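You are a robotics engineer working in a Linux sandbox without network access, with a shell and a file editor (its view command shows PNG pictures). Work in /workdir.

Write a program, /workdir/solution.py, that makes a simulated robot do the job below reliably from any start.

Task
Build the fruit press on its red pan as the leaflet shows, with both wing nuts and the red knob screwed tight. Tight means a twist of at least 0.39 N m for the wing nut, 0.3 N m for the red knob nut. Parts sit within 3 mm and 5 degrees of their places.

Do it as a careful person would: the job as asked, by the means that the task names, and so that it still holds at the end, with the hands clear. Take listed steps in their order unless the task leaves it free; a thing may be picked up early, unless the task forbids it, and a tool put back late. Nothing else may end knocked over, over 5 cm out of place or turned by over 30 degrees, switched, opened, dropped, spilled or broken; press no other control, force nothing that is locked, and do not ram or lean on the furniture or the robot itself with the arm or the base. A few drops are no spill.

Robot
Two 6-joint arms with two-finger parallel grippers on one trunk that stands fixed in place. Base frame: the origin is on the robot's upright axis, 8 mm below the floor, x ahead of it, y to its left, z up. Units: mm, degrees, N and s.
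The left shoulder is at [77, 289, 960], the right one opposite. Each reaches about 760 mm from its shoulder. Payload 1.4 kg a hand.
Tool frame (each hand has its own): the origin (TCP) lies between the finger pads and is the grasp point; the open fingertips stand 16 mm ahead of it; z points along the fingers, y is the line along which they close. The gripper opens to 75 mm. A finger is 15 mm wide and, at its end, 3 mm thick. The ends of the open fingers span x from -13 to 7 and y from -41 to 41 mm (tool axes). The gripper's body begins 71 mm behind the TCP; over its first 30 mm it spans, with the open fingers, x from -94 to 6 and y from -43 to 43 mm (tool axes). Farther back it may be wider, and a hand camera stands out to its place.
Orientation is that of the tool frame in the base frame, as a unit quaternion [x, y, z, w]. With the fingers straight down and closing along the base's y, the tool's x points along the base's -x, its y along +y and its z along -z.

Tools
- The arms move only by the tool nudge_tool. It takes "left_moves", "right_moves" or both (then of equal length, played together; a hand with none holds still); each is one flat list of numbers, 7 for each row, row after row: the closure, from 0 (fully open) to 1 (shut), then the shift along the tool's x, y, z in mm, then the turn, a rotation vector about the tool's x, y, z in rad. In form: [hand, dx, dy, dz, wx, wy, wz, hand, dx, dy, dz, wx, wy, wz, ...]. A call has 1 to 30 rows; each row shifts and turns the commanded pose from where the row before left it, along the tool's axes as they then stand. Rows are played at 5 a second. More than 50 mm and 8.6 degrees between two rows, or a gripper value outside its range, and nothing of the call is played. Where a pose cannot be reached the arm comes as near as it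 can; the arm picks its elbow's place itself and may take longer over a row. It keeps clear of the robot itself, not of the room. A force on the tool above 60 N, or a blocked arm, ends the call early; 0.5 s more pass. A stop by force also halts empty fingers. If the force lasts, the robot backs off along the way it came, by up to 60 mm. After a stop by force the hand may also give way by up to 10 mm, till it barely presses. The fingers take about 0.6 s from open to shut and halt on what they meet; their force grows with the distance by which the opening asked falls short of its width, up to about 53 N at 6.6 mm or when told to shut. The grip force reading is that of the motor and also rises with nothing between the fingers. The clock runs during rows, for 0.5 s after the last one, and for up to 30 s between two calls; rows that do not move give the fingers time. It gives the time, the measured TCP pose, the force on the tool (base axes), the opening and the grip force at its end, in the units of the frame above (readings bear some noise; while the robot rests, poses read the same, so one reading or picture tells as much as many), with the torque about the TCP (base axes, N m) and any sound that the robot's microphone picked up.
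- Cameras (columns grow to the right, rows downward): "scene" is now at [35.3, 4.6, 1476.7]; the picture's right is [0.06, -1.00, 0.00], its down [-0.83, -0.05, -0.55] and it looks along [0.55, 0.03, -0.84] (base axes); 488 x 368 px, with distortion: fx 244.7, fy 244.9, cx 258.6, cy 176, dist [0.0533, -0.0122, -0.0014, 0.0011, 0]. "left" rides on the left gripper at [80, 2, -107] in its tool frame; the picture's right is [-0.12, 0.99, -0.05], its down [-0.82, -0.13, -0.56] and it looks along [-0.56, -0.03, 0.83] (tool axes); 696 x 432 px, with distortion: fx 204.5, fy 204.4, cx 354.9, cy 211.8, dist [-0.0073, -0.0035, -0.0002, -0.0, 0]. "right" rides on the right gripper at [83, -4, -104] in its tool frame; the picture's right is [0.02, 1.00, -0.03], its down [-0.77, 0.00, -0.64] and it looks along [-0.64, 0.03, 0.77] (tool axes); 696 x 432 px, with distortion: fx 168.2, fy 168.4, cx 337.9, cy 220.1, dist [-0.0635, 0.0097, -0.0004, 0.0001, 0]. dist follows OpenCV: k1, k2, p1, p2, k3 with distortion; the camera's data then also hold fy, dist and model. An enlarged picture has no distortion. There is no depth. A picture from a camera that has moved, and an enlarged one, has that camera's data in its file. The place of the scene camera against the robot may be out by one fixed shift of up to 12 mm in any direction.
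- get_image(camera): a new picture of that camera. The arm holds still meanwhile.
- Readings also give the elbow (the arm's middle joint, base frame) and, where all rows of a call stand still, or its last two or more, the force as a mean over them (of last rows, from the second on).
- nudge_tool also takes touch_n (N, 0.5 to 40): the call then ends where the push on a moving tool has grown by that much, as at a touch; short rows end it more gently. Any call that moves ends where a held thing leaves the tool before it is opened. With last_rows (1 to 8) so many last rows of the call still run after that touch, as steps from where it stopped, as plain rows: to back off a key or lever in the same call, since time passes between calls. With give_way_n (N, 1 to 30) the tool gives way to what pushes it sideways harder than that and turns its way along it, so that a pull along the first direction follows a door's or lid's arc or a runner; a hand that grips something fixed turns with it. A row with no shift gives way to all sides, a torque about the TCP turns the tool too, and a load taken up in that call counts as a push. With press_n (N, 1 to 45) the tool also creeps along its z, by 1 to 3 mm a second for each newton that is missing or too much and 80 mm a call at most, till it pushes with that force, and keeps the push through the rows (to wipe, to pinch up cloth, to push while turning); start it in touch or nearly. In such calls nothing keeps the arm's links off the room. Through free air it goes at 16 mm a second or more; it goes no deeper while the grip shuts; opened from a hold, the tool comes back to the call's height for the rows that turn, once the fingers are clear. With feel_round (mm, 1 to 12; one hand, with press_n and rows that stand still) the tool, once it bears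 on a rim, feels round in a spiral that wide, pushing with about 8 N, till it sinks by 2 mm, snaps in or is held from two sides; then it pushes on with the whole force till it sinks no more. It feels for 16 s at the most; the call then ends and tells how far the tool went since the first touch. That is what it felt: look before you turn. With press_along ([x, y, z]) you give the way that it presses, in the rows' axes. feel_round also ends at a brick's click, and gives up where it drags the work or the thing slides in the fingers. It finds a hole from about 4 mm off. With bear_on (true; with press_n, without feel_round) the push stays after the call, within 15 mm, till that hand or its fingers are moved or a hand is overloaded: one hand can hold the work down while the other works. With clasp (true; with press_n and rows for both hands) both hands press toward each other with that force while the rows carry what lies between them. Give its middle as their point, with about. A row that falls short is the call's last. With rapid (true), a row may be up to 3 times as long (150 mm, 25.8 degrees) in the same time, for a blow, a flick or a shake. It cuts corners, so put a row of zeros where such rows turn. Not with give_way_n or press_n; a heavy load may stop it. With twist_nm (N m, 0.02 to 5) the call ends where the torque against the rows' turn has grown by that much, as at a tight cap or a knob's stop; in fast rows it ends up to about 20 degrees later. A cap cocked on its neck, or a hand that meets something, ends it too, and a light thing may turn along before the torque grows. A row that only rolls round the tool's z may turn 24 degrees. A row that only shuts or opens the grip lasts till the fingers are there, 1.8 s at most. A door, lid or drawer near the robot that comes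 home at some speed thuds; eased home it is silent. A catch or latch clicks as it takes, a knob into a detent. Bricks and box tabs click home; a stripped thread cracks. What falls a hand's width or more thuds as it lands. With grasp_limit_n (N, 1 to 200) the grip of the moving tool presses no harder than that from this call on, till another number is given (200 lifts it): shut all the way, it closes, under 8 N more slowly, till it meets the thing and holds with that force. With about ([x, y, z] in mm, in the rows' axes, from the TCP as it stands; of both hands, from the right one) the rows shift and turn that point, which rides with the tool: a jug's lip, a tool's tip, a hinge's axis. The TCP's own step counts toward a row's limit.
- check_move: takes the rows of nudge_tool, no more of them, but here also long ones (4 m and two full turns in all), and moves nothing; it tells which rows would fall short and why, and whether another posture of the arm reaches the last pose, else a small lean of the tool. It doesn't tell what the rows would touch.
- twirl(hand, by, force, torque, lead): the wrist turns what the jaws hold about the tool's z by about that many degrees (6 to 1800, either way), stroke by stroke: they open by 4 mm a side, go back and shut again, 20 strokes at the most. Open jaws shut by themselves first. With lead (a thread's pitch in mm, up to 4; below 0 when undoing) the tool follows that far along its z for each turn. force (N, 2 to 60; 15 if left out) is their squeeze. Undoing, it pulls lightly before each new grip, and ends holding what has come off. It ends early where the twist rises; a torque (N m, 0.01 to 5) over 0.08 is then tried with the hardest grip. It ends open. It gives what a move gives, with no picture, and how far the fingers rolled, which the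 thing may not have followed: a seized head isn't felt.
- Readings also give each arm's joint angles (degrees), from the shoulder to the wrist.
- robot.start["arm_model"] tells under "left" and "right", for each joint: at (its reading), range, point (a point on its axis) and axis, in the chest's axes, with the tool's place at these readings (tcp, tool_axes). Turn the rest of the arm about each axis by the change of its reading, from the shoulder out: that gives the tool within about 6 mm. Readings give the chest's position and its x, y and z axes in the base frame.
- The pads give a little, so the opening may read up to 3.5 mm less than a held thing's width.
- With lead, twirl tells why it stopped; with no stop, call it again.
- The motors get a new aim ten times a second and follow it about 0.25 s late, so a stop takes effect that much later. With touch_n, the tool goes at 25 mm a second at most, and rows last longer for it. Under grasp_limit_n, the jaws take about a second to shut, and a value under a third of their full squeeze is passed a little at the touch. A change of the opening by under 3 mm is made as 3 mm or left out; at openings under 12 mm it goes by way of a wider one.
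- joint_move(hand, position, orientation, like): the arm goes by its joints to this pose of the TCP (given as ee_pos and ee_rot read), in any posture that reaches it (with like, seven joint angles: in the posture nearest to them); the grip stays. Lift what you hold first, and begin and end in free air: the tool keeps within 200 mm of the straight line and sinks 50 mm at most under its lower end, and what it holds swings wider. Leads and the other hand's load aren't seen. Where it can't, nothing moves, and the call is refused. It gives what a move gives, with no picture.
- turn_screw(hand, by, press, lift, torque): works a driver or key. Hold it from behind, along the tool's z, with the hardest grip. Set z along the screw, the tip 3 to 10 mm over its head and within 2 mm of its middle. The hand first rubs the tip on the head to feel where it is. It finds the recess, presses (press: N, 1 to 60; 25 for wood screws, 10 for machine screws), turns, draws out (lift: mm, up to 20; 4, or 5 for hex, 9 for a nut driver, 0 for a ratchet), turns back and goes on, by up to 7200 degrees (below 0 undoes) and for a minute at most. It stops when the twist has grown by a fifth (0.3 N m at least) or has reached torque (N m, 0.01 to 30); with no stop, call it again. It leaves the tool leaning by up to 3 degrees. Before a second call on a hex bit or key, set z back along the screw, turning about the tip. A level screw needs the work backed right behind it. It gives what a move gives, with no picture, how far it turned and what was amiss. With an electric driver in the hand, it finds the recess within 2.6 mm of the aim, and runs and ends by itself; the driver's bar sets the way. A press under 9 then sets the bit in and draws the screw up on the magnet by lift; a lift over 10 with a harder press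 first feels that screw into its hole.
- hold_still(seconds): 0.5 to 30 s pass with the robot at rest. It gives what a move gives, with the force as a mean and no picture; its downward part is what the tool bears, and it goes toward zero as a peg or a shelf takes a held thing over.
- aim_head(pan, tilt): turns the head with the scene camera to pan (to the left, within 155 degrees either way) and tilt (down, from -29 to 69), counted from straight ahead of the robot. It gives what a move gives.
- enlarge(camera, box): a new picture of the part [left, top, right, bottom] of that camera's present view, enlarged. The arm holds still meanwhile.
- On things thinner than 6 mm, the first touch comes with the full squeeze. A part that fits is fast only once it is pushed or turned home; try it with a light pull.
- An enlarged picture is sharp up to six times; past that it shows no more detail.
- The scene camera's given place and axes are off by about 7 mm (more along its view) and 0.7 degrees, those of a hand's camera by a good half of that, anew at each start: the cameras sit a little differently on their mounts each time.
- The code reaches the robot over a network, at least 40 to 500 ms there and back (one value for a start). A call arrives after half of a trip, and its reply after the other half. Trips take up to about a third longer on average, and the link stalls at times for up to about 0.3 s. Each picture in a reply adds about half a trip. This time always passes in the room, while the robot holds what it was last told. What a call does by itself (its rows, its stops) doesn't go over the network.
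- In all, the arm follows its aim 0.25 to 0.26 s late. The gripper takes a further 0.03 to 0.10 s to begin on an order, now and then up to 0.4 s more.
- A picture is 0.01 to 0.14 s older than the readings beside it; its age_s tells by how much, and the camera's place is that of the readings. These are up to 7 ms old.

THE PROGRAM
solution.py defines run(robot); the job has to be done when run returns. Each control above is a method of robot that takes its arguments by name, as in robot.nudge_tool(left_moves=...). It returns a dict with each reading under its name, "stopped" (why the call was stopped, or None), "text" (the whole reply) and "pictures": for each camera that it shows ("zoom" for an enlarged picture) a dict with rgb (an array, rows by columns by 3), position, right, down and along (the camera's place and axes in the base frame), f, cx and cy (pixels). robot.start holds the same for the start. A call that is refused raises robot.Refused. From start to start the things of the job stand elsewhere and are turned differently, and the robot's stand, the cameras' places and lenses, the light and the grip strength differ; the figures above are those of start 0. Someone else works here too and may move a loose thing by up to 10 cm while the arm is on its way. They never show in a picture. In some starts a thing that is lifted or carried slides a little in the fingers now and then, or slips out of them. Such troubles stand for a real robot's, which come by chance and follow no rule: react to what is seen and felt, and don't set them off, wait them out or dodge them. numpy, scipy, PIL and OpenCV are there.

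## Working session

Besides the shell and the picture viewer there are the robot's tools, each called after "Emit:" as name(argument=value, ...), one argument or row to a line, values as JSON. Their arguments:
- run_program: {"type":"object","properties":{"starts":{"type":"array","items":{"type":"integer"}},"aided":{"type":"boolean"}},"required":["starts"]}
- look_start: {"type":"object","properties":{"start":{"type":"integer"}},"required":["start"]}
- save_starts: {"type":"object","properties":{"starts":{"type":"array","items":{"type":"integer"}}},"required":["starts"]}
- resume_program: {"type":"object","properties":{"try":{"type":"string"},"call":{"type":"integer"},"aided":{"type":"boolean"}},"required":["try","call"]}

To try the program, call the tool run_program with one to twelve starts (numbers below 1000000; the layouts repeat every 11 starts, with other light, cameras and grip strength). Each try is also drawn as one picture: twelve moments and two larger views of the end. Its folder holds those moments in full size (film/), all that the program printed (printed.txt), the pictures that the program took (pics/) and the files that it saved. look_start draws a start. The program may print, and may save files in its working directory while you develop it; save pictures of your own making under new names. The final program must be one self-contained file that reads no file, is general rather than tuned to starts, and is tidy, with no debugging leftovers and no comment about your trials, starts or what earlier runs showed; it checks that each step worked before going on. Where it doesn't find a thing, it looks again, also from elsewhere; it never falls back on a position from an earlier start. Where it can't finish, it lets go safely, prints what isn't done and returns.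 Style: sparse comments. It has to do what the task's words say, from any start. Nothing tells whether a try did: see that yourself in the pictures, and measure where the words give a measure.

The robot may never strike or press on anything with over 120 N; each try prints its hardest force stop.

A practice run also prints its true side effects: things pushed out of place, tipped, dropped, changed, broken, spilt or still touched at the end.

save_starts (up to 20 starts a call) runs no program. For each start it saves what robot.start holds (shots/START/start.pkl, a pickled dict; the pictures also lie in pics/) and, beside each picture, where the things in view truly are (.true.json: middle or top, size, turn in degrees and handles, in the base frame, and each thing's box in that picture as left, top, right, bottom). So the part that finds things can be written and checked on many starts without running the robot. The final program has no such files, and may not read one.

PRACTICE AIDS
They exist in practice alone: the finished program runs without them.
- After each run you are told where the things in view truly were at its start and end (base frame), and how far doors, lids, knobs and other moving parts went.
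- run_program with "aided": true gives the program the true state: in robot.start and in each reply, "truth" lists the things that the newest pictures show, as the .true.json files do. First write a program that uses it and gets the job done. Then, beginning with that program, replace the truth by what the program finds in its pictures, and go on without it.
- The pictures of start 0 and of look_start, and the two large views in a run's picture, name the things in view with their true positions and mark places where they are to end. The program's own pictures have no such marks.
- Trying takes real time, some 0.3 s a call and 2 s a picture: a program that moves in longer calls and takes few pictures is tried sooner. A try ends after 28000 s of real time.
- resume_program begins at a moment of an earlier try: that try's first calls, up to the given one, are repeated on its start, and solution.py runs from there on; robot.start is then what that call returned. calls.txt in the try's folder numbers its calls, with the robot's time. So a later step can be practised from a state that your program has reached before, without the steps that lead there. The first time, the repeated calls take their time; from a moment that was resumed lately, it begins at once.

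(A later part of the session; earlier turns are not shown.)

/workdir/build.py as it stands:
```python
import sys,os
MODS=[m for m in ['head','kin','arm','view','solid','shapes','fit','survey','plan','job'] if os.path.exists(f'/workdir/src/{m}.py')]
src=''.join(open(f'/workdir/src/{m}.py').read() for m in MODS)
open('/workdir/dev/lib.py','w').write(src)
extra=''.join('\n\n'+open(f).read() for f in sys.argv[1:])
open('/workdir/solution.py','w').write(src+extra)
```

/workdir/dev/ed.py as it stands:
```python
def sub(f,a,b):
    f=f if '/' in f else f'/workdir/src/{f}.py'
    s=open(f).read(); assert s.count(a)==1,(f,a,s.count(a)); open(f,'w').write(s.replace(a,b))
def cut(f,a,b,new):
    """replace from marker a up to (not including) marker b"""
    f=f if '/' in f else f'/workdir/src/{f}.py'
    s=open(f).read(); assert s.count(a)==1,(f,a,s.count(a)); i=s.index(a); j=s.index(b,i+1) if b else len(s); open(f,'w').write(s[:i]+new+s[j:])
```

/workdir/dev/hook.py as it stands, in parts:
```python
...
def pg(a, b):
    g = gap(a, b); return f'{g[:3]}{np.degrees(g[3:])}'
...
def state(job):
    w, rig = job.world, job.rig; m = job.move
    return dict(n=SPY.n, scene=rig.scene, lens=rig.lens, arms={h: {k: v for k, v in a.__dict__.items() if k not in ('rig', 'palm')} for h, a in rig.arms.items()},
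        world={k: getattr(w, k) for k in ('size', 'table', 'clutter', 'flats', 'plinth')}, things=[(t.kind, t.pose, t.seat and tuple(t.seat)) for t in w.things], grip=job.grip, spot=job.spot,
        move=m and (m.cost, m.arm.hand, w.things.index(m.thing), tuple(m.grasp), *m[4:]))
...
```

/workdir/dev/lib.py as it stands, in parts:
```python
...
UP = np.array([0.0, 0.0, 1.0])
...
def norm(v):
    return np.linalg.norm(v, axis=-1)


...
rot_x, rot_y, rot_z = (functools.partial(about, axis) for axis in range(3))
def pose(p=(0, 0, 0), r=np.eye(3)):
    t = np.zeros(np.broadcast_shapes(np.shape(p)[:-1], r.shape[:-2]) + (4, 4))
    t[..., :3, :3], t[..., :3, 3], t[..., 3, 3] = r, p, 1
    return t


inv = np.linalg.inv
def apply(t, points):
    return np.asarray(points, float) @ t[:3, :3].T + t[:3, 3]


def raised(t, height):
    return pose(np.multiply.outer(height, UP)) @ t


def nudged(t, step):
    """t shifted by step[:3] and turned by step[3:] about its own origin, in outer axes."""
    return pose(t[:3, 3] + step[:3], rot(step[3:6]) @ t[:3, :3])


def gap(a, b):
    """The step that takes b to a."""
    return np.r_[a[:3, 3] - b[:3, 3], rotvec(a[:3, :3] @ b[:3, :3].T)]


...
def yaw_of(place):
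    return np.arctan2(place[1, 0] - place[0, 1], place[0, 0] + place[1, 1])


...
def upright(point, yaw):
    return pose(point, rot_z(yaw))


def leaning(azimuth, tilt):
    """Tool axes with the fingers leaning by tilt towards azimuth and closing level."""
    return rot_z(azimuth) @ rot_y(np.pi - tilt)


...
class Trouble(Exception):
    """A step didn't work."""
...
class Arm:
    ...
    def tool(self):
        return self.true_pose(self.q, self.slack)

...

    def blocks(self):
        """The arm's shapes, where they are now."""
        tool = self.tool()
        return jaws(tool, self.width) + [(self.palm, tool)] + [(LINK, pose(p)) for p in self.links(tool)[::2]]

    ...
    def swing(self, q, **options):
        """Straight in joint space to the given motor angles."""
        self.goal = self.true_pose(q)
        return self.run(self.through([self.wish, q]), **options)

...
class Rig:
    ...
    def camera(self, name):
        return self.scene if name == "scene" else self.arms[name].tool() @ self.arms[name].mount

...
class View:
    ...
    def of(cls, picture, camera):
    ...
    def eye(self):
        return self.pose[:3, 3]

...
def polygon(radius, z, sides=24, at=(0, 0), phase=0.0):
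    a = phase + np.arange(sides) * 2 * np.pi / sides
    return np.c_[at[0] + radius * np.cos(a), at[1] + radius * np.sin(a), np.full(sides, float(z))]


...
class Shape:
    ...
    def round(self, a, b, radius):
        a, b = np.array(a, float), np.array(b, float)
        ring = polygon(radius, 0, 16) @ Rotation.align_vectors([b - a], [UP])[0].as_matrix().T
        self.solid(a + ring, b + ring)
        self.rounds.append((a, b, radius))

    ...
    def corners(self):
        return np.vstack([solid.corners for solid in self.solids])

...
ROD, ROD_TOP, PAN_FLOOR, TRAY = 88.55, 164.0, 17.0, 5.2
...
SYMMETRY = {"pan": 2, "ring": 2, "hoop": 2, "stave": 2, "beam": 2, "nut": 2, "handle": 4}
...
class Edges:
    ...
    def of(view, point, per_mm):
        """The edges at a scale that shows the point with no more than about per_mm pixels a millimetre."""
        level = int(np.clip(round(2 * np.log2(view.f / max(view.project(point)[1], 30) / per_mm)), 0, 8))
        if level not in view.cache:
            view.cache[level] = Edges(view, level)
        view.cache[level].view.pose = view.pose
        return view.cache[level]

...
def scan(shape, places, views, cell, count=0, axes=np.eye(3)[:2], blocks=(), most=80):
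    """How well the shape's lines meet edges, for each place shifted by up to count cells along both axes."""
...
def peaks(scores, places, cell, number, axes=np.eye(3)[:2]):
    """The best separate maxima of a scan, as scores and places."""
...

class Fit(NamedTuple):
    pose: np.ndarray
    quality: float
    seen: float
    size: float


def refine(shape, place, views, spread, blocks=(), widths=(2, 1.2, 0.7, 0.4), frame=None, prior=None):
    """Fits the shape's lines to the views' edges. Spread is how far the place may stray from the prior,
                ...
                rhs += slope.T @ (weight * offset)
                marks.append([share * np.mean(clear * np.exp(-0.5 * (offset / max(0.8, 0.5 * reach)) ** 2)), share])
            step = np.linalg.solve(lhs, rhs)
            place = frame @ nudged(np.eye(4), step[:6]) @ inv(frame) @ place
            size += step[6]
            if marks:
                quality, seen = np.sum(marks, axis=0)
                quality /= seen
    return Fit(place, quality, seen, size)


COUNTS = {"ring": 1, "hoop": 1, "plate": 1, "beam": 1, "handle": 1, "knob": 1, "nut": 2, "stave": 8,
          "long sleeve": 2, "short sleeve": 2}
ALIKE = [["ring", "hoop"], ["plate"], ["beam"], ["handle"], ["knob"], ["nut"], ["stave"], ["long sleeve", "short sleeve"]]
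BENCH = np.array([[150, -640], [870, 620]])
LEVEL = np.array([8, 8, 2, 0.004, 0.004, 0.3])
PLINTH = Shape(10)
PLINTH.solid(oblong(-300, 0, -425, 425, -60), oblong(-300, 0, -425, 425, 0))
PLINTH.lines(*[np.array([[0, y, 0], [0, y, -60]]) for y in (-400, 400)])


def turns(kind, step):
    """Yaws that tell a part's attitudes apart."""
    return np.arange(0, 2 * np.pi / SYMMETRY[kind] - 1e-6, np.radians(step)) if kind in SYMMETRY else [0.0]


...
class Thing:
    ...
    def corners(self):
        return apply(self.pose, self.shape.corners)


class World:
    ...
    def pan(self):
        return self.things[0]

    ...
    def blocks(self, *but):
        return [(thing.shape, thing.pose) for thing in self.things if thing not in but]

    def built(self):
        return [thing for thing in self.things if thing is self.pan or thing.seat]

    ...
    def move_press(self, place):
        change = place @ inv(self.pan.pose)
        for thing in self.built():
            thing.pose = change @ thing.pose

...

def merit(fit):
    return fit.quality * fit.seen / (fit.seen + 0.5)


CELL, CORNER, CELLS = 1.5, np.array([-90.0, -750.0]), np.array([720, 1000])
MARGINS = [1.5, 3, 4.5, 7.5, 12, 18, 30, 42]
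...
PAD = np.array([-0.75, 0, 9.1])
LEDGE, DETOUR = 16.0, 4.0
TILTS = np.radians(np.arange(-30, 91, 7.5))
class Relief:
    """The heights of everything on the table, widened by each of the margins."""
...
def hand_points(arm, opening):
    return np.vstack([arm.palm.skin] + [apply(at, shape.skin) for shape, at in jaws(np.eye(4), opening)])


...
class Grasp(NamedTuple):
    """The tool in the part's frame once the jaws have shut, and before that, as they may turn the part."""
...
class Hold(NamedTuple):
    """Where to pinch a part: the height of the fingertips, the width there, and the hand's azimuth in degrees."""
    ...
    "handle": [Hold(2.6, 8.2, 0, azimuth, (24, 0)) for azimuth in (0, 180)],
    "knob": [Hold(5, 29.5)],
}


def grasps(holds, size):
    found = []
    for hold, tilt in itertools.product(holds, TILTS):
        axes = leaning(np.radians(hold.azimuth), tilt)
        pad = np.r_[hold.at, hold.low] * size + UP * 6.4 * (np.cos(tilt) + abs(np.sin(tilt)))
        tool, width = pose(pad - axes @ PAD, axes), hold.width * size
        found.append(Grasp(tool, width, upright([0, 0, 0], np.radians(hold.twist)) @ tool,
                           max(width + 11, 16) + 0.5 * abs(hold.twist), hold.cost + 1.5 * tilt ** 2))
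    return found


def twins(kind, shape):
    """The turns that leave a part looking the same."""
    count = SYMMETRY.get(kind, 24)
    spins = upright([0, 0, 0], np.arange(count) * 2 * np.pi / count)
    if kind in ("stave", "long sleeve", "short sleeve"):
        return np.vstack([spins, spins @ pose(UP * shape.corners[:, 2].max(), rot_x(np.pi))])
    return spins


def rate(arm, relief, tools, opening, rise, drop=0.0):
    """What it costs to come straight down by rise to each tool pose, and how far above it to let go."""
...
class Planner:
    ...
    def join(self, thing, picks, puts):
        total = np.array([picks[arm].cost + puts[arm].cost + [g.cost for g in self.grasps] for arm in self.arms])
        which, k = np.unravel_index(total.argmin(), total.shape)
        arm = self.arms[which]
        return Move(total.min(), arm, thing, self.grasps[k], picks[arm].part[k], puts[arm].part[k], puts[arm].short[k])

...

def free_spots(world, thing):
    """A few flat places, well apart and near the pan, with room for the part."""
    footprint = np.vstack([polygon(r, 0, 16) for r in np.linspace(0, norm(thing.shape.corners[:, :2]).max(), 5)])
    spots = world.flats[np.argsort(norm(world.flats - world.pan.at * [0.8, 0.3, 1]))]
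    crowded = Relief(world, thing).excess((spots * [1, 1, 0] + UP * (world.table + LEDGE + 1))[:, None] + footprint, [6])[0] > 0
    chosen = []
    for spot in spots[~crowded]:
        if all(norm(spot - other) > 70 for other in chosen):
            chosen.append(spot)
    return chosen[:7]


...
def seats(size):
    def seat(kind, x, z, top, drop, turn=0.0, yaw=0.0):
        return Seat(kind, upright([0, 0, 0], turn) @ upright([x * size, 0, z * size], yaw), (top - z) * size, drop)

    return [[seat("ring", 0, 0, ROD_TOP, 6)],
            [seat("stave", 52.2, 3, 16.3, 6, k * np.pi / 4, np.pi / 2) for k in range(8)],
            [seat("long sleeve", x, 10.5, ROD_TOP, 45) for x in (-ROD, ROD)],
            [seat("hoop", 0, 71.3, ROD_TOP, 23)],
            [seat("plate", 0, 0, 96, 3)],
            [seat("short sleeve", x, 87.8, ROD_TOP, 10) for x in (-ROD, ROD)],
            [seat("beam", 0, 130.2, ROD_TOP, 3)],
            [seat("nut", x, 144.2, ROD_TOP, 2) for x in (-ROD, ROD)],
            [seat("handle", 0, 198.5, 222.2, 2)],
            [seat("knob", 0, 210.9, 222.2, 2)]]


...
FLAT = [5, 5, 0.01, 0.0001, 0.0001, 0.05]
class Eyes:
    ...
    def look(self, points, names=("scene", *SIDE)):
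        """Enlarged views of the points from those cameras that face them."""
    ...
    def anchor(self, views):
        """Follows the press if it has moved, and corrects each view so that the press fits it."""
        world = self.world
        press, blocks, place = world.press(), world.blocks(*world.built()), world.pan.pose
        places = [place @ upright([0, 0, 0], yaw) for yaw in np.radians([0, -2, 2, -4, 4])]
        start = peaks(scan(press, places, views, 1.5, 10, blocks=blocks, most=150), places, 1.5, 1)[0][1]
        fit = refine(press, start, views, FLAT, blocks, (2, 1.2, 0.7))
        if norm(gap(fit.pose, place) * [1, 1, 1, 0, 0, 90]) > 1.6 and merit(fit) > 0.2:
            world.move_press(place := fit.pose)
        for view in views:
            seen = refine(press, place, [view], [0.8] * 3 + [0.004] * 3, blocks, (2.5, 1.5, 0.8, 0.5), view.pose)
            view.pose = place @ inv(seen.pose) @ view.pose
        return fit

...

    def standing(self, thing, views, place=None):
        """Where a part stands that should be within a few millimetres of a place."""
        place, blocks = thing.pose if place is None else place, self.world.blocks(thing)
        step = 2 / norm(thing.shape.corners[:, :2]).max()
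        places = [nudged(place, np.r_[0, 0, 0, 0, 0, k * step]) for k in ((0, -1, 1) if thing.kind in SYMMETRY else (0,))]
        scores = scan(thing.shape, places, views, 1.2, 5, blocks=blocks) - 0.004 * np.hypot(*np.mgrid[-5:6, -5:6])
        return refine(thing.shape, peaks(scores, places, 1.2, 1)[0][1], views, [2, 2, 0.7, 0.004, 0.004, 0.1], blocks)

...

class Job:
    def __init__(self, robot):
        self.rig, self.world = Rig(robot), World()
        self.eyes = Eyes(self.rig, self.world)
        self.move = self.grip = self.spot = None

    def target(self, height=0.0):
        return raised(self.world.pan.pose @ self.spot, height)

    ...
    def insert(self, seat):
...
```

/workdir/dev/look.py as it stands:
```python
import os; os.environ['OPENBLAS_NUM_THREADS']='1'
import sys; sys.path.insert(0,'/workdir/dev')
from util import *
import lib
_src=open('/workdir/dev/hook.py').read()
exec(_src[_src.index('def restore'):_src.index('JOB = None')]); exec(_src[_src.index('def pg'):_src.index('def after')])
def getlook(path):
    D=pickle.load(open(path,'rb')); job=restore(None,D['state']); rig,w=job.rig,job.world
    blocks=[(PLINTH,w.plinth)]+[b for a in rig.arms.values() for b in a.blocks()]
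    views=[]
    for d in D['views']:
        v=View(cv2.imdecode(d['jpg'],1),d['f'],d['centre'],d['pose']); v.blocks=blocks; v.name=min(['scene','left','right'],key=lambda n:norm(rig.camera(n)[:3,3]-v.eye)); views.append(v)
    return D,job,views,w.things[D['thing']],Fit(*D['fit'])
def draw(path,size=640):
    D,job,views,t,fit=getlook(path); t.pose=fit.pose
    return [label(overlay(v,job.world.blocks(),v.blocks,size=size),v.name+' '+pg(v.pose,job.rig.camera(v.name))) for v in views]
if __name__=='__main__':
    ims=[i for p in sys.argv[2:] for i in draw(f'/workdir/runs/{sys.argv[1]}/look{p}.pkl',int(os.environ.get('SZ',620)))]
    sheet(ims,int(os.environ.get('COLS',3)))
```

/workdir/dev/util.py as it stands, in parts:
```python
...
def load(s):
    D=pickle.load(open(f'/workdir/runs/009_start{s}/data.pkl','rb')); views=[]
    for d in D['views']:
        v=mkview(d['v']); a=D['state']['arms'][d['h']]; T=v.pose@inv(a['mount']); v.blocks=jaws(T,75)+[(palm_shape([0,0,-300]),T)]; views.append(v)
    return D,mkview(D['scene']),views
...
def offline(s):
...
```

```bash
cd /workdir && cat > tmp/o1.py <<'E'
import sys,glob,re,time; sys.path.insert(0,'/workdir/dev')
from look import *
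for run in sys.argv[1:]:
  for p in sorted(glob.glob(f'/workdir/runs/{run}/look*_seat.pkl'),key=lambda p:int(re.findall(r'look(\d+)',p)[0])):
    D,job,views,t,fit=getlook(p); w=job.world; place=w.pan.pose@job.spot; blocks=w.blocks(t); out=[]
    for dz in (0,2,4,6,8,10,13,16,20):
        f=refine(t.shape,raised(place,dz),views,[.5,.5,2,.02,.02,.02],blocks); out.append((merit(f),gap(f.pose,place)[2]))
    b=max(out)
    print(run[-1],p.split('look')[1][:3],t.kind[:5],' '.join(f'{z:4.1f}:{m*100:2.0f}' for m,z in out),'| %.1f'%b[1])
E
python3 tmp/o1.py 016_start0 016_start1 > tmp/x1 & python3 tmp/o1.py 016_start2 016_start4 > tmp/x2; wait; cat tmp/x1 tmp/x2
```

```text
0 101 ring  0.6:52  0.6:52  0.6:52  4.7:25  7.3:17  9.3:15 13.6:12 16.5:18 18.6:15 | 0.6
0 123 stave  0.9:63  0.9:63  3.6:50  4.2:49  6.7:50  9.8:48 10.3:48 10.7:50 20.9:41 | 0.9
0 145 stave  0.9:64  0.9:64  4.8:52  4.8:52  8.5:51  8.5:51 11.3:47 13.9:42 18.8:40 | 0.9
0 188 stave  0.9:67  0.9:67  0.9:67  6.9:54  6.9:54  9.5:54 10.3:53 14.0:51 20.3:48 | 0.9
0 212 stave  1.0:62  1.0:62  4.3:49  4.6:47  7.5:48  7.5:48 11.1:44 18.4:40 21.2:38 | 1.0
0 234 stave  1.4:58  1.4:58  5.1:54  5.1:54  9.0:51  9.0:51 10.7:50 14.9:47 19.0:45 | 1.4
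0 256 stave  1.3:64  1.3:64  1.3:64  4.8:48  8.9:47 11.7:45 11.3:48 14.7:44 20.5:40 | 1.3
0 295 stave  1.0:49  1.0:49  1.0:49  4.9:36  9.4:35  9.8:35 10.6:36 14.0:35 18.1:33 | 1.0
0 338 stave  1.2:68  1.2:68  1.2:68  4.4:57  7.7:54  7.7:54 11.1:53 17.2:48 18.9:45 | 1.2
0 363 long   0.8:49  0.9:50  1.2:47  5.1:36  8.2:32 13.4:36 13.4:35 13.5:35 19.3:32 | 0.9
0 404 long   0.9:50  1.1:49  1.3:50  1.4:50  8.6:38  9.6:38 12.2:36 17.7:34 17.6:34 | 0.9
0 427 hoop  1.6:51  1.7:51  1.7:51  1.7:50  7.4:19  8.4:19 14.6:15 17.2:20 18.8:18 | 1.7
0 451 plate  1.0:49  1.0:49  1.0:49  7.2:37  7.3:37  8.1:36 11.2:34 15.7:33 20.4:31 | 1.0
1 93_ ring -0.8:48 -0.2:44  0.4:41  5.0:22  6.7:18 10.3:16 14.3:16 16.1:20 19.0:17 | -0.8
1 116 stave -0.1:53  0.9:43  3.3:45  6.6:45  6.6:45 10.0:43 12.1:41 14.0:40 19.6:38 | -0.1
1 135 stave -0.0:58 -0.0:58 -0.0:58  1.0:52  3.2:46  9.5:42 10.2:41 18.3:38 19.7:38 | -0.0
1 158 stave  0.0:61  0.0:61  0.0:61  5.6:43  7.5:41  9.9:41 10.0:42 15.9:38 21.6:36 | 0.0
1 177 stave -0.1:64 -0.1:64  2.0:58  2.0:58  5.9:53 10.0:52  9.9:52 18.5:48 22.0:46 | -0.1
1 198 stave -0.2:55 -0.2:55 -0.2:55  4.7:40  6.0:41 10.6:40 10.8:41 15.3:36 16.4:36 | -0.2
1 219 stave -0.1:56 -0.1:56  4.0:45  4.0:45  9.2:39  9.3:39 12.4:37 13.3:37 17.7:37 | -0.1
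1 245 stave -0.0:63 -0.0:63  0.0:63  0.0:63  0.0:63  7.6:46 10.0:45 14.3:43 20.9:43 | 0.0
1 269 stave -0.1:60 -0.1:60 -0.1:60  5.3:44  7.5:46  7.6:46 10.1:45 14.8:42 18.5:40 | -0.1
1 291 long  -0.0:50  0.0:50  1.1:42  5.6:40  5.6:39  7.1:37 10.5:37 13.6:35 20.6:34 | 0.0
1 314 long   1.6:52  1.6:52  1.7:52  3.3:49  4.8:49  7.0:43  8.4:44 16.4:41 16.4:40 | 1.7
1 339 hoop  0.4:52  0.4:52  0.4:52  0.7:42  4.3:21  6.2:20 13.2:14 17.0:19 19.8:16 | 0.4
1 363 plate -0.1:50 -0.1:50 -0.1:50  3.2:42  7.0:37 10.8:35 12.0:36 13.4:34 19.4:31 | -0.1
1 387 short  1.5:52  1.5:51  1.6:51  1.7:51  6.1:35  8.9:30 11.9:29 17.9:29 20.0:30 | 1.5
1 407 short  1.2:60  1.3:56  1.3:56  1.5:56  5.6:42  7.1:42 14.6:34 17.5:34 17.9:33 | 1.2
1 431 beam  2.4:52  2.4:52  2.5:52  2.5:52  2.6:51  6.7:22 15.4:19 16.1:21 19.9:18 | 2.5
2 97_ ring -0.0:47 -0.0:47  1.7:30  4.7:27  5.8:23  9.0:15 14.4:13 16.3:16 19.1:15 | -0.0
2 118 stave  0.9:63  0.9:63  0.9:63  6.5:48  6.6:49 10.6:52 10.6:52 10.6:52 15.3:43 | 0.9
2 140 stave  1.3:60  1.3:60  1.3:60  5.1:49  6.4:47 10.6:49 10.6:49 14.0:41 20.2:41 | 1.3
2 160 stave  1.1:58  1.1:58  3.4:46  5.6:47 10.5:51 10.6:51 10.6:52 15.6:47 20.7:46 | 1.1
2 179 stave  0.6:55  0.6:55  3.4:44  6.4:43  6.4:43 10.0:42 13.0:42 15.7:37 18.5:37 | 0.6
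2 202 stave  1.5:47  1.5:47  1.5:47  4.1:36  7.5:34  7.4:35 11.7:34 15.2:33 18.3:29 | 1.5
2 224 stave  0.9:65  0.9:65  0.9:65  4.6:51  8.5:49  8.6:49 11.0:49 15.5:44 20.5:42 | 0.9
2 243 stave  0.9:61  0.9:61  4.5:50  4.5:50  8.4:46  8.5:46 13.8:42 16.3:41 20.6:39 | 0.9
2 267 stave  0.8:62  0.9:62  0.9:62  0.9:62  8.0:41 10.2:39 11.8:40 16.1:38 18.4:38 | 0.8
2 290 long  -0.7:48 -0.1:47  0.0:47  5.2:36  5.2:36 10.8:37 10.8:37 16.2:31 18.6:29 | -0.7
2 315 long   1.1:49  1.4:51  1.5:51  1.5:51  9.8:33 11.6:33 14.0:31 17.3:36 18.5:33 | 1.5
2 340 hoop  1.5:50  1.6:50  1.6:50  1.6:50  6.6:20  7.8:19 13.6:13 17.3:15 19.5:16 | 1.5
2 366 plate  1.1:50  1.1:50  1.1:50  1.1:50  2.6:44  5.3:36 10.9:32 15.7:30 17.9:28 | 1.1
4 94_ ring -0.7:47 -0.7:47  0.5:42  3.0:28  7.1:19  8.6:15 14.6:14 16.0:17 20.2:17 | -0.7
4 117 stave  0.1:48  3.5:44  3.5:45  7.2:41  8.5:44 10.3:46 12.8:41 16.5:36 17.0:36 | 0.1
4 138 stave  0.1:62  0.1:62  2.6:54  2.6:54  6.5:51  9.5:48  9.7:49 15.6:43 20.8:43 | 0.1
4 160 stave  0.2:55  0.2:55  4.3:47  4.5:46  6.2:43  9.8:41 10.0:41 11.2:39 17.5:33 | 0.2
4 181 stave  0.1:58  0.1:58  0.1:58  0.1:58  2.8:46  9.7:43 10.2:42 14.8:34 20.4:35 | 0.1
4 201 stave  0.1:59  0.1:59  0.1:59  3.7:47  7.5:45  9.7:42 10.7:41 13.0:38 20.6:34 | 0.1
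4 223 stave  0.2:62  0.2:62  0.2:62  0.2:62  2.3:43  6.1:42  8.5:39 17.1:36 19.5:36 | 0.2
4 251 stave  0.2:57  0.2:57  3.7:41  4.4:41  6.2:40 10.0:40 10.6:39 16.4:35 21.1:34 | 0.2
4 290 stave -0.1:53 -0.1:53 -0.1:53  3.0:37  6.1:32  8.5:29 10.2:28 15.1:27 21.2:26 | -0.1
4 313 long   0.3:51  0.3:51  0.3:51  2.8:48  4.2:49  7.1:50 13.0:44 15.3:44 20.5:40 | 0.3
4 340 long   0.6:51  0.6:51  0.6:51  7.5:36  7.5:36 10.2:35 10.4:36 17.8:24 17.8:25 | 0.6
4 363 hoop  0.8:49  0.8:49  0.8:49  2.6:26  5.8:21  7.0:19 14.7:18 16.1:18 19.5:15 | 0.8
4 389 plate  0.1:49  0.1:49  0.1:49  5.0:33  6.8:34  6.9:33 13.1:30 14.8:30 20.3:27 | 0.1
4 412 short  1.0:55  1.0:55  1.1:52  3.9:42  5.9:39  6.3:38 14.1:32 17.2:35 20.3:37 | 1.0
4 433 short  1.7:54  1.7:54  1.7:54  1.8:50  2.2:48  9.5:30 11.7:29 17.8:28 18.4:26 | 1.7
4 454 beam  2.4:50  2.4:50  2.4:50  2.4:50  2.5:50  4.0:31 15.5:15 16.2:18 19.5:16 | 2.4
```

```bash
cd /workdir && cat > tmp/o2.py <<'E'
import sys,glob,re,time; sys.path.insert(0,'/workdir/dev')
from look import *
for run in sys.argv[1:]:
  for p in sorted(glob.glob(f'/workdir/runs/{run}/look*_hand.pkl'),key=lambda p:int(re.findall(r'look(\d+)',p)[0])):
    D,job,views,thing,fit=getlook(p); w=job.world; arm=job.move.arm; out=[]
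    frame, blocks = arm.tool() @ pose(PAD), w.blocks(thing)
    step = 2.5 / norm(thing.corners() - frame[:3, 3]).max()
    tips = np.array([0, 1, -1, 2, -2, 3, -3, 4, -4, 5, -5]) * step
    places = frame @ pose(r=rot_y(tips)) @ inv(frame) @ thing.pose
    axes = frame[:3, ::2].T
    scores = scan(thing.shape, places, views, 1.2, 10, axes, blocks)
    scores -= 0.003 * (np.hypot(*np.mgrid[-10:11, -10:11]) + np.abs(tips / step)[:, None, None])
    F=[refine(thing.shape, s, views, [3, 1.5, 3, 0.03, 0.06, 0.03], blocks, frame=frame) for s in [thing.pose,*raised(thing.pose,[-2.5,-5])]+[p for _,p in peaks(scores, places, 1.2, 3, axes)]]
    d=lambda f: norm(apply(f.pose,[[0,0,0],[0,0,thing.shape.corners[:,2].max()]])-apply(thing.pose,[[0,0,0],[0,0,thing.shape.corners[:,2].max()]])).max()
    b=max(F,key=lambda f:merit(f)-.004*d(f))
    if max(map(merit,F))-merit(F[0])>.01 or abs(d(fit)-d(b))>.7: print(run[-1],p.split('look')[1][:3],thing.kind[:5],' '.join(f'{d(f):4.1f}:{merit(f)*100:2.0f}' for f in F),'|',pg(b.pose,thing.pose),len(views))
E
python3 tmp/o2.py 016_start0 016_start1 > tmp/x1 & python3 tmp/o2.py 016_start2 016_start4 > tmp/x2; wait; cat tmp/x1 tmp/x2
```

```text
0 310 stave  2.6:49  2.6:49  4.0:38  3.8:57 | [-1.8 -1.1  3.1][0.2 0.1 2.1] 3
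1 106 stave  2.9:44  3.2:57  2.8:45  3.2:57  5.1:39 13.8:31 | [ 1.5  0.5 -2.2][ 0.5  0.4 -0.2] 3
1 235 stave  3.3:54  3.4:59  4.4:46  3.4:59 16.0:46 | [ 0.4  2.8 -1.9][ 0.4  0.1 -0.4] 3
2 377 short  1.8:39  1.7:41  1.7:42  3.2:36 12.3:25 11.4:19 | [-0.8  0.7 -1.4][1.4 2.1 0. ] 3
4 74_ ring  3.6:41  3.9:50  3.9:50  3.9:50  5.7:14 13.5:14 | [ 0.4  0.2 -3.8][-0.4  0.2  0.1] 3
4 108 stave  3.5:38  3.4:41  7.1:34  3.0:50 14.6:45 | [ 2.6  0.4 -1.6][ 0.4  0.  -0.4] 3
4 236 stave  2.5:46  5.9:56  5.9:56  5.9:56  1.7:45  8.6:43 | [-0.   1.5 -5.7][ 0.3 -0.2 -0.1] 3
```

```bash
cd /workdir && grep -h -B1 -A2 "PRESS MOVED" runs/016_*/log.txt | cut -c1-150; cat > tmp/o3.py <<'E'
import sys,glob,re,time; sys.path.insert(0,'/workdir/dev')
from look import *
for run in sys.argv[1:]:
  st=sorted(glob.glob(f'/workdir/runs/{run}/state*.pkl'),key=lambda p:int(re.findall(r'state(\d+)',p)[0]))[0]; P0=pickle.load(open(st,'rb'))['things'][0][1]
  for p in sorted(glob.glob(f'/workdir/runs/{run}/look*_[hs][ae]*.pkl'),key=lambda p:int(re.findall(r'look(\d+)',p)[0]))[:5]:
    D,job,views,thing,fit=getlook(p); w=job.world; w.move_press(P0)
    for v in views: v.pose=job.rig.camera(v.name)
    press, blocks, place = w.press(), w.blocks(*w.built()), w.pan.pose
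    places = [place @ upright([0, 0, 0], yaw) for yaw in np.radians([0, -2, 2, -4, 4])]
    S=[place]+[s for _,s in peaks(scan(press, places, views, 1.5, 10, blocks=blocks, most=150), places, 1.5, 2)]
    F=[refine(press,s,views,FLAT,blocks,(2,1.2,.7)) for s in S]
    print(run[-1],p.split('look')[1][:8],len(views),' '.join(f'{gap(f.pose,place)[:2]}{np.degrees(gap(f.pose,place)[5]):.1f}:{merit(f)*100:2.0f}' for f in F),[(t['centre'],t['yaw']) for t in D['truth'] if t['name']=='press pan'])
E
python3 tmp/o3.py 016_start0 016_start1 > tmp/x1 & python3 tmp/o3.py 016_start2 016_start4 > tmp/x2; wait; cat tmp/x1 tmp/x2
```

```text
  65   140   271     gripped 17.5 [-0.5  0.1 -0.3] [-1.1  0.4  0.4]
  69   144   278     PRESS MOVED [573.4  81.  761.4] 85.4
  69   144   278     anchor q0.50 s1.4 [-0. -0.  0.][ 0. -0. -0.]
  69   144   279     in_hand q0.54 s2.2 [-0.5  0.1  1.2][-0.1  0.6 -0.1]
--
  83   171   314     sink 171.8 [-0.9 -0.5 -1.2] [-0.2  0.5 -2. ] 17.5
  86   171   317     PRESS MOVED [569.9  80.9 761.4] 83.5
  86   171   317     anchor q0.58 s1.4 [0. 0. 0.][-0. -0.  0.]
  86   171   317     in_hand q0.69 s2.2 [ 1.2  0.3 -0.3][-0.   0.8  0.2]
--
  96   194   345     sink -1.5 [-1.  -0.2 -1.7] [ 0.3 -0.5 -0.2] 17.5
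 101   197   350     PRESS MOVED [571.8  80.9 761.4] 82.9
 101   197   350     anchor q0.51 s1.4 [-0. -0.  0.][ 0.  0. -0.]
 101   197   351   SEATED ring q0.65 s2.2 [0.  0.5 0.6][ 0.4 -0.1  0.3]
--
  70   153   290     gripped 17.6 [-0.5 -0.4 -0.5] [ 0.4 -0.9  0.6]
  74   158   297     PRESS MOVED [499.4 -99.7 747.4] 101.7
  74   158   297     anchor q0.43 s1.2 [ 0. -0.  0.][0. 0. 0.]
  74   158   298     in_hand q0.46 s2.0 [0.  0.8 0.6][0.7 0.2 0.4]
--
  80   173   313     sink 174.0 [ 2.3 -0.7  2. ] [ 0.1  0.6 -2.4] 17.6
  83   173   316     PRESS MOVED [496.5 -99.8 747.4] 103.4
  83   173   316     anchor q0.58 s1.2 [ 0. -0.  0.][-0. -0. -0.]
  83   173   317     in_hand q0.60 s2.0 [0.9 0.6 0.1][-0.4 -0.2 -0.1]
--
 310   552   731     sink 3.7 [-1.3  1.  -0.4] [ 0.7  0.2 -0.2] 16.8
 315   556   737     PRESS MOVED [495.1 -99.5 747.4] 102.8
 315   556   737     anchor q0.45 s0.9 [0. 0. 0.][ 0.  0. -0.]
 315   556   737   SEATED long sleeve q0.68 s1.7 [-1.1 -0.1  1.4][-0.1 -0.4 -0. ]
--
 324   575   751     gripped 2.2 [-0.3 -0.   0.8] [-0.1  0.2  0.8]
 328   580   759     PRESS MOVED [496.7 -99.  747.4] 103.5
 328   580   759     anchor q0.44 s1.6 [-0.  0.  0.][-0. -0.  0.]
 328   580   760     in_hand q0.67 s1.9 [ 1.1 -0.5 -0.7][ 0.2  0.1 -0.5]
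0 69_hand. 3 [-0.8 -0.3]0.0:42 [ 2.5 -0.2]1.9:37 [-6.5 -0.5]-3.3:31 [([570.0, 83.0, 839.0], -96.0)]
0 79_hand. 3 [-0.8 -0.2]0.0:43 [-0.8 -0.2]0.0:43 [-12.2  -9.7]-3.7:22 [([570.0, 83.0, 839.0], -96.0)]
0 86_hand. 3 [-0.9 -0.3]0.0:43 [-0.9 -0.3]0.0:43 [14.2 15.5]-2.2:20 [([570.0, 83.0, 839.0], -96.0)]
0 101_seat 3 [-0.3 -0.2]0.0:39 [-0.3 -0.2]0.0:39 [10.2 -0.9]-0.2:24 [([570.0, 83.0, 839.0], -96.0)]
0 113_hand 3 [ 0.7 -0.6]-0.7:45 [ 0.7 -0.6]-0.7:45 [-14.1   0.6]1.9:19 [([570.0, 83.0, 839.0], -96.0)]
1 78_hand. 3 [-0.6 -0.2]-0.1:41 [-0.6 -0.2]-0.1:41 [-13.1   1.3]-2.1:22 [([388.0, -153.0, 843.0], -96.0)]
1 93_seat. 3 [-0.   0.1]0.0:37 [-0.   0.1]0.0:37 [-11.1   1.2]-0.3:22 [([388.0, -153.0, 843.0], -96.0)]
1 106_hand 3 [0.2 0.1]-0.2:31 [0.2 0.1]-0.2:31 [ -2.7 -15.5]-3.6:16 [([388.0, -153.0, 843.0], -96.0)]
1 116_seat 3 [-0.3 -0.2]0.2:31 [-0.3 -0.2]0.2:31 [ -2.8 -15.4]-3.6:16 [([388.0, -153.0, 843.0], -96.0)]
1 127_hand 3 [-0.4 -0.3]0.1:46 [-0.4 -0.3]0.1:46 [13.1 -1.8]-0.0:17 [([388.0, -153.0, 843.0], -96.0)]
2 74_hand. 3 [-1.3 -0.5]-0.4:39 [ 1.1 -0.4]-1.9:30 [-0.5  8.5]-3.0:23 [([496.0, -108.0, 824.0], -77.0)]
2 83_hand. 3 [-1.  -0.4]-0.1:39 [-1.  -0.4]-0.1:39 [1.1 8.7]-1.9:21 [([496.0, -108.0, 824.0], -77.0)]
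2 97_seat. 3 [-0.4  0. ]0.5:34 [-1.2 -0.2]0.2:37 [ 1.4 -8.9]-0.3:25 [([496.0, -108.0, 824.0], -77.0)]
2 110_hand 3 [-0.6 -0.4]0.1:34 [-0.9 -0.5]0.1:35 [-15.1   8.2]-0.2:18 [([496.0, -108.0, 824.0], -77.0)]
2 118_seat 3 [-0.8 -0.3]0.2:35 [-0.9 -0.4]0.2:35 [-15.4   8.3]-0.1:18 [([496.0, -108.0, 824.0], -77.0)]
4 74_hand. 3 [-0.7 -0.5]-0.1:45 [-0.7 -0.5]-0.1:45 [15.8  1.1]4.2:22 [([446.0, -61.0, 841.0], -89.0)]
4 80_hand. 3 [-0.5 -0.8]-0.1:40 [-0.5 -0.8]-0.1:40 [-5.2 -1.3]3.0:35 [([446.0, -61.0, 841.0], -89.0)]
4 94_seat. 3 [ 0.8 -0.3]0.5:41 [ 0.8 -0.3]0.5:41 [-1.5  8.5]1.8:26 [([446.0, -61.0, 841.0], -89.0)]
4 108_hand 3 [ 0.4 -1.1]-0.2:29 [ 0.4 -1.2]-0.2:30 [-0.3 15.4]4.6:16 [([446.0, -61.0, 841.0], -89.0)]
4 117_seat 3 [-0.2 -0.8]-0.1:29 [-0.2 -0.8]-0.1:29 [-11.9 -15.1]3.8:13 [([446.0, -61.0, 841.0], -89.0)]
```

```bash
cd /workdir && cp -r src src_bak1 && cat > tmp/e1.py <<'E'
import sys; sys.path.insert(0,'/workdir/dev')
from ed import *
sub('survey','''

def merit(fit):
    return fit.quality * fit.seen / (fit.seen + 0.5)
''','')
sub('fit','''    return Fit(place, quality, seen, size)
''','''    return Fit(place, quality, seen, size)


def merit(fit):
    return fit.quality * fit.seen / (fit.seen + 0.5)


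def likeliest(shape, starts, views, spread, blocks, **options):
    """The best of the fits from several places, with a little favour for the first."""
    fits = [refine(shape, start, views, spread, blocks, **options) for start in starts]
    return max(fits, key=lambda fit: merit(fit) + 0.015 * (fit is fits[0]))
''')
sub('fit','''class Fit(NamedTuple):''','''def hunches(shape, places, views, cell, count, number, blocks, axes=np.eye(3)[:2]):
    """Starting places for fits, from a scan around the given ones."""
    scores = scan(shape, places, views, cell, count, axes, blocks, 110)
    scores -= 0.003 * np.hypot(*np.mgrid[-count:count + 1, -count:count + 1])
    return [place for _, place in peaks(scores, places, cell, number, axes)]


class Fit(NamedTuple):''')
cut('job','''        start = peaks(scan(press, places''','''        if norm(gap(fit.pose, place)''','''        starts = [place, *hunches(press, places, views, 1.5, 10, 2, blocks)]
        fit = likeliest(press, starts, views, FLAT, blocks, widths=(2, 1.2, 0.7))
''')
cut('job','''        tips = np.array([0, 1, -1''','''    def standing''','''        places = frame @ pose(r=rot_y(np.arange(-5, 6) * step)) @ inv(frame) @ thing.pose
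        starts = [*raised(thing.pose, [0, -2.5, -5]), *hunches(thing.shape, places, views, 1.2, 10, 3, blocks, frame[:3, ::2].T)]
        return likeliest(thing.shape, starts, views, [3, 1.5, 3, 0.03, 0.06, 0.03], blocks, frame=frame)

''')
cut('job','''    def standing''','''class Job''','''    def standing(self, thing, views):
        """Where a part stands that should be within a few millimetres of its last place."""
        blocks, step = self.world.blocks(thing), 2 / norm((thing.corners() - thing.at)[:, :2]).max()
        places = [nudged(thing.pose, np.r_[0, 0, 0, 0, 0, k * step]) for k in ((0, -1, 1) if thing.kind in SYMMETRY else (0,))]
        starts = [thing.pose, *hunches(thing.shape, places, views, 1.2, 5, 2, blocks)]
        return likeliest(thing.shape, starts, views, [2, 2, 0.7, 0.004, 0.004, 0.1 if len(places) > 1 else 1e-4], blocks)

    def seated(self, thing, spot):
        """Where a part is that should have slid down to a spot on the press."""
        place = self.world.pan.pose @ spot
        views = self.look(np.vstack([apply(place, thing.shape.corners) + z * UP for z in (-15, 25)]))
        self.anchor(views)
        place, blocks = self.world.pan.pose @ spot, self.world.blocks(thing)
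        starts = raised(place, np.arange(0, 26, 2.5))
        if thing.kind == "nut":
            places = (raised(place, np.arange(0, 10, 1.2))[:, None] @ upright([0, 0, 0], turns("nut", 5))).reshape(-1, 4, 4)
            scores = scan(thing.shape, places, views, 1.0, 1, blocks=blocks).max(axis=(1, 2))
            starts = [*starts[:4], *places[np.argsort(-scores)[:6]]]
        return likeliest(thing.shape, starts, views, [0.5, 0.5, 2, 0.02, 0.02, 0.1 if thing.kind == "nut" else 0.02], blocks)


''')
cut('plan','''def grasps(holds, size):''','''def twins''','''def grasp_at(hold, tilt, size):
    axes = leaning(np.radians(hold.azimuth), tilt)
    pad = np.r_[hold.at, hold.low] * size + UP * 6.4 * (np.cos(tilt) + abs(np.sin(tilt)))
    tool, width = pose(pad - axes @ PAD, axes), hold.width * size
    return Grasp(tool, width, upright([0, 0, 0], np.radians(hold.twist)) @ tool,
                 max(width + 11, 16) + 0.5 * abs(hold.twist), hold.cost + 1.5 * tilt ** 2)


def grasps(holds, size):
    return [grasp_at(hold, tilt, size) for hold, tilt in itertools.product(holds, TILTS)]


''')
sub('plan','''    "knob": [Hold(5, 29.5)],
}
''','''    "knob": [Hold(5, 29.5)],
}
RIM_HOLDS = [Hold(2.6, 4.5, 0, angle + side, np.sign(way.round(3)) * [65.2, 26.2] + 49 * way)
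             for angle, way in zip(range(0, 360, 15), polygon(1, 0)[:, :2]) for side in (-90, 90) if angle % 180 != 90]
TURNING_HOLDS = {"nut": [Hold(4, 18.8), Hold(10, 42)], "knob": [Hold(6, 29.5)]}
''')
sub('plan','''def free_spots(''','''class Sweep(NamedTuple):
    """How an arm turns a nut: the tilt of its fingers, and the azimuths between which they swing."""
    cost: float
    arm: Arm
    tilt: float
    low: float
    high: float


def best_sweep(arm, relief, kind, at, size):
    holds, step, sweeps = TURNING_HOLDS[kind], np.radians(5), []
    azimuths = np.arange(72) * step
    for tilt in TILTS[2:-1]:
        tools = upright(at, azimuths) @ grasp_at(holds[0], tilt, size).tool
        cost = rate(arm, relief, tools, holds[-1].width * size + GAPE, 30)[0] + 1.5 * tilt ** 2
        cost[np.isinf(rate(arm, relief, tools, holds[0].width * size, 0)[0])] = np.inf
        for count in (18, 36) if kind == "nut" else (10, 14, 18, 24, 30, 36):
            worst = ndimage.maximum_filter1d(cost, count + 1, mode="wrap")
            sweeps.append(Sweep(worst.min() + 70 / count, arm, tilt, *(worst.argmin() + np.array([-count, count]) / 2) * step))
    return min(sweeps, key=lambda sweep: sweep.cost)


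def share_out(rig, world, thing):
    """Which arm holds the pan by its rim and how, and how the other turns the nut."""
    options, rims = [], grasps(RIM_HOLDS, world.size)
    tools, at = world.pan.pose @ np.array([g.tool for g in rims]), (world.pan.pose @ thing.seat.place)[:3, 3]
    for holder, turner in itertools.permutations(rig.arms.values()):
        cost = rate(holder, Relief(world), tools, rims[0].opening, 35)[0] + [g.cost for g in rims]
        near = -norm((tools @ [0, 0, -100, 1])[:, :2] - at[:2]) / 40
        for _ in range(3):
            k = np.argmin(cost + near)
            if np.isfinite(cost[k]):
                relief = Relief(world, thing, more=holder.blocks(tools[k]))
                sweep = best_sweep(turner, relief, thing.kind, at, world.size)
                options.append((cost[k] + near[k] + sweep.cost, holder, rims[k], sweep))
                cost[norm(tools[:, :3, 3] - tools[k, :3, 3]) < 30] = np.inf
    if not np.isfinite(min([option[0] for option in options], default=np.inf)):
        raise Trouble(f"the arms can't both hold the pan and turn the {thing.kind}")
    return min(options, key=lambda option: option[0])[1:]


def free_spots(''')
sub('plan','LEDGE, DETOUR = 16.0, 4.0','LEDGE, DETOUR, GAPE = 16.0, 4.0, 16.0')
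cut('plan','''            [seat("long sleeve"''',None,'''            [seat("long sleeve", x, 10.6, ROD_TOP, 45) for x in (-ROD, ROD)],
            [seat("hoop", 0, 71.9, ROD_TOP, 23)],
            [seat("plate", 0, 0, 96, 3)],
            [seat("short sleeve", x, 89, ROD_TOP, 10) for x in (-ROD, ROD)],
            [seat("beam", 0, 132.4, ROD_TOP, 3)],
            [seat("nut", x, 146.4, ROD_TOP, 2) for x in (-ROD, ROD)],
            [seat("handle", 0, 200.7, 224.4, 2)],
            [seat("knob", 0, 213.1, 224.4, 2)]]
''')
sub('arm','''    def blocks(self):
        """The arm's shapes, where they are now."""
        tool = self.tool()
''','''    def blocks(self, tool=None):
        """The arm's shapes, where they are now or would be at a tool pose."""
        tool = self.tool() if tool is None else tool
''')
E
python3 tmp/e1.py && python3 build.py && cat > tmp/o4.py <<'E'
import os; os.environ['OPENBLAS_NUM_THREADS']='1'
import sys,time; sys.path.insert(0,'/workdir/dev')
from util import *
from scipy.spatial import cKDTree
for s in map(int,sys.argv[1:]):
    rig,w=offline(s); t0=time.time(); print(s,'pan',w.pan.at,np.degrees(yaw_of(w.pan.pose)).round())
    for group in seats(w.size):
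        for seat,t in zip(group,w.of(group[0].kind)): t.pose=w.pan.pose@seat.place; t.seat=seat
        if group[0].kind in TURNING_HOLDS:
            for t in w.of(group[0].kind):
                try:
                    h,g,sw=share_out(rig,w,t); T=w.pan.pose@g.tool
                    A=np.vstack([apply(T,hand_points(h,5))]); B=np.vstack([apply(upright(t.at,a)@grasp_at(TURNING_HOLDS[t.kind][0],sw.tilt,w.size).tool,hand_points(sw.arm,60)) for a in np.linspace(sw.low,sw.high,7)])
                    print('  ',t.kind,t.at[:2],'hold',h.hand,T[:2,3],'tilt %.0f az %.0f cost %.1f'%(np.degrees(np.arcsin(-T[2,0])),np.degrees(np.arctan2(-T[0,1],T[1,1])),rate(h,Relief(w),T[None],16,35)[0][0]),'| sweep %.1f'%sw.cost,np.degrees(sw[2:]),'gap %.0f'%cKDTree(A).query(B)[0].min(),'%.0fs'%(time.time()-t0),flush=True)
                except Trouble as e: print('  ',t.kind,'FAIL')
E
python3 tmp/o4.py 0 1 2 3 4 5 > tmp/x1 & python3 tmp/o4.py 6 7 8 9 10 > tmp/x2; wait; cat tmp/x1 tmp/x2
```

```text
0 pan [571.   81.1 762.3] 84.0
   nut [561.1  -6.8] hold left [515.9 182.2] tilt 53 az 39 cost 5.0 | sweep 5.1 [ 52.5 -15.   75. ] gap 45 0s
   nut FAIL
   knob [571.   81.1] hold right [515.9 182.2] tilt 53 az 39 cost 12.0 | sweep 19.9 [ 45. 300. 350.] gap 55 1s
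1 pan [ 388.6 -153.8  765.7] 84.0
   nut [ 379.4 -245. ] hold left [323.7 -58.8] tilt 53 az -111 cost 12.0 | sweep 2.3 [ 15. -80. 100.] gap 114 1s
   nut [397.8 -62.7] hold right [ 446.3 -258.4] tilt 38 az 54 cost 12.0 | sweep 4.3 [ 30. 265. 355.] gap 115 2s
   knob [ 388.6 -153.8] hold left [323.7 -58.8] tilt 53 az -111 cost 12.0 | sweep 3.6 [ 37.5 -35.   85. ] gap 101 2s
2 pan [498.7 -99.8 747.2] 104.0
   nut [ 519.7 -187. ] hold left [549.7  -0.3] tilt 38 az -61 cost 12.0 | sweep 4.1 [ 22.5 -30.   60. ] gap 102 1s
   nut [477.7 -12.6] hold right [ 456.5 -208.9] tilt 45 az -31 cost 12.0 | sweep 4.3 [ 30. 275. 365.] gap 86 1s
   knob [498.7 -99.8] hold left [549.7  -0.3] tilt 38 az -61 cost 12.0 | sweep 4.2 [ 52.5 -35.   85. ] gap 81 2s
3 pan [555.1 143.7 741.8] 111.0
   nut FAIL
   nut [520.8 232. ] hold right [526.8  23.3] tilt 45 az -24 cost 12.0 | sweep 4.1 [ 22.5 -45.   45. ] gap 76 1s
   knob [555.1 143.7] hold right [452.9 213.3] tilt 45 az 66 cost 12.0 | sweep 6.4 [ 37.5 310.  380. ] gap 73 1s
4 pan [451.1 -59.5 758.1] 91.0
   nut [ 452.7 -149.3] hold left [382.8  35.7] tilt 45 az 46 cost 12.0 | sweep 4.0 [ 15. -25.  65.] gap 72 1s
   nut [449.5  30.3] hold right [ 386.2 -157. ] tilt 45 az -44 cost 12.0 | sweep 4.3 [ 30. 275. 365.] gap 86 1s
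   knob [451.1 -59.5] hold left [ 386.2 -157. ] tilt 45 az -44 cost 12.0 | sweep 5.1 [ 30. -15.  75.] gap 82 2s
5 pan [ 501.8 -160.4  743.7] 100.0
   nut FAIL
   nut [485.3 -69. ] hold right [ 451.9 -270.8] tilt 45 az -35 cost 12.0 | sweep 4.8 [ 45. 270. 360.] gap 82 1s
   knob [ 501.8 -160.4] hold right [ 451.9 -270.8] tilt 45 az -35 cost 12.0 | sweep 6.5 [ 75. 265. 355.] gap 39 1s
6 pan [425.4 -85.8 761.5] 106.0
   nut [ 451.7 -176. ] hold left [ 387.  -202.3] tilt 45 az -29 cost 12.0 | sweep 4.0 [ 15. -10.  80.] gap 14 1s
   nut [399.1   4.4] hold right [ 387.  -202.3] tilt 45 az -29 cost 12.0 | sweep 4.1 [ 22.5 275.  365. ] gap 101 1s
   knob [425.4 -85.8] hold left [ 387.  -202.3] tilt 45 az -29 cost 12.0 | sweep 5.6 [30. 10. 80.] gap 90 1s
7 pan [550.1 118.6 762.4] 104.0
   nut FAIL
   nut [528.3 205.7] hold right [508.9   9.1] tilt 45 az -31 cost 12.0 | sweep 4.2 [ 22.5 305.  395. ] gap 71 1s
   knob [550.1 118.6] hold right [462.1 195.8] tilt 45 az 59 cost 12.0 | sweep 8.3 [ 37.5 310.  360. ] gap 66 1s
8 pan [580.8 123.7 763.6] 97.0
   nut [591.3  31.7] hold left [501.3 214.7] tilt 45 az 52 cost 12.0 | sweep 7.9 [ 60. -15.  75.] gap 31 0s
   nut [570.2 215.7] hold right [523.5  17.4] tilt 53 az -38 cost 16.4 | sweep 4.8 [ 45. 290. 380.] gap 49 1s
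   knob [580.8 123.7] hold right [500.9 214.1] tilt 53 az 52 cost 12.0 | sweep 7.9 [ 45. 315. 365.] gap 63 1s
9 pan [491.7 154.  766.9] 93.0
   nut [496.4  66.1] hold left [421.3 244.7] tilt 45 az 48 cost 12.0 | sweep 5.7 [45. -5. 85.] gap 66 0s
   nut [487.  241.9] hold right [420.9 244.1] tilt 53 az 48 cost 12.0 | sweep 4.0 [ 15. 310. 400.] gap 17 1s
   knob [491.7 154. ] hold right [420.9 244.1] tilt 53 az 48 cost 12.0 | sweep 4.5 [ 37.5 290.  380. ] gap 70 1s
10 pan [560.2 133.7 765.9] 85.0
   nut [552.6  45.2] hold left [502.5 234.3] tilt 45 az 40 cost 12.0 | sweep 6.0 [67.5  0.  90. ] gap 53 0s
   nut FAIL
   knob FAIL
```

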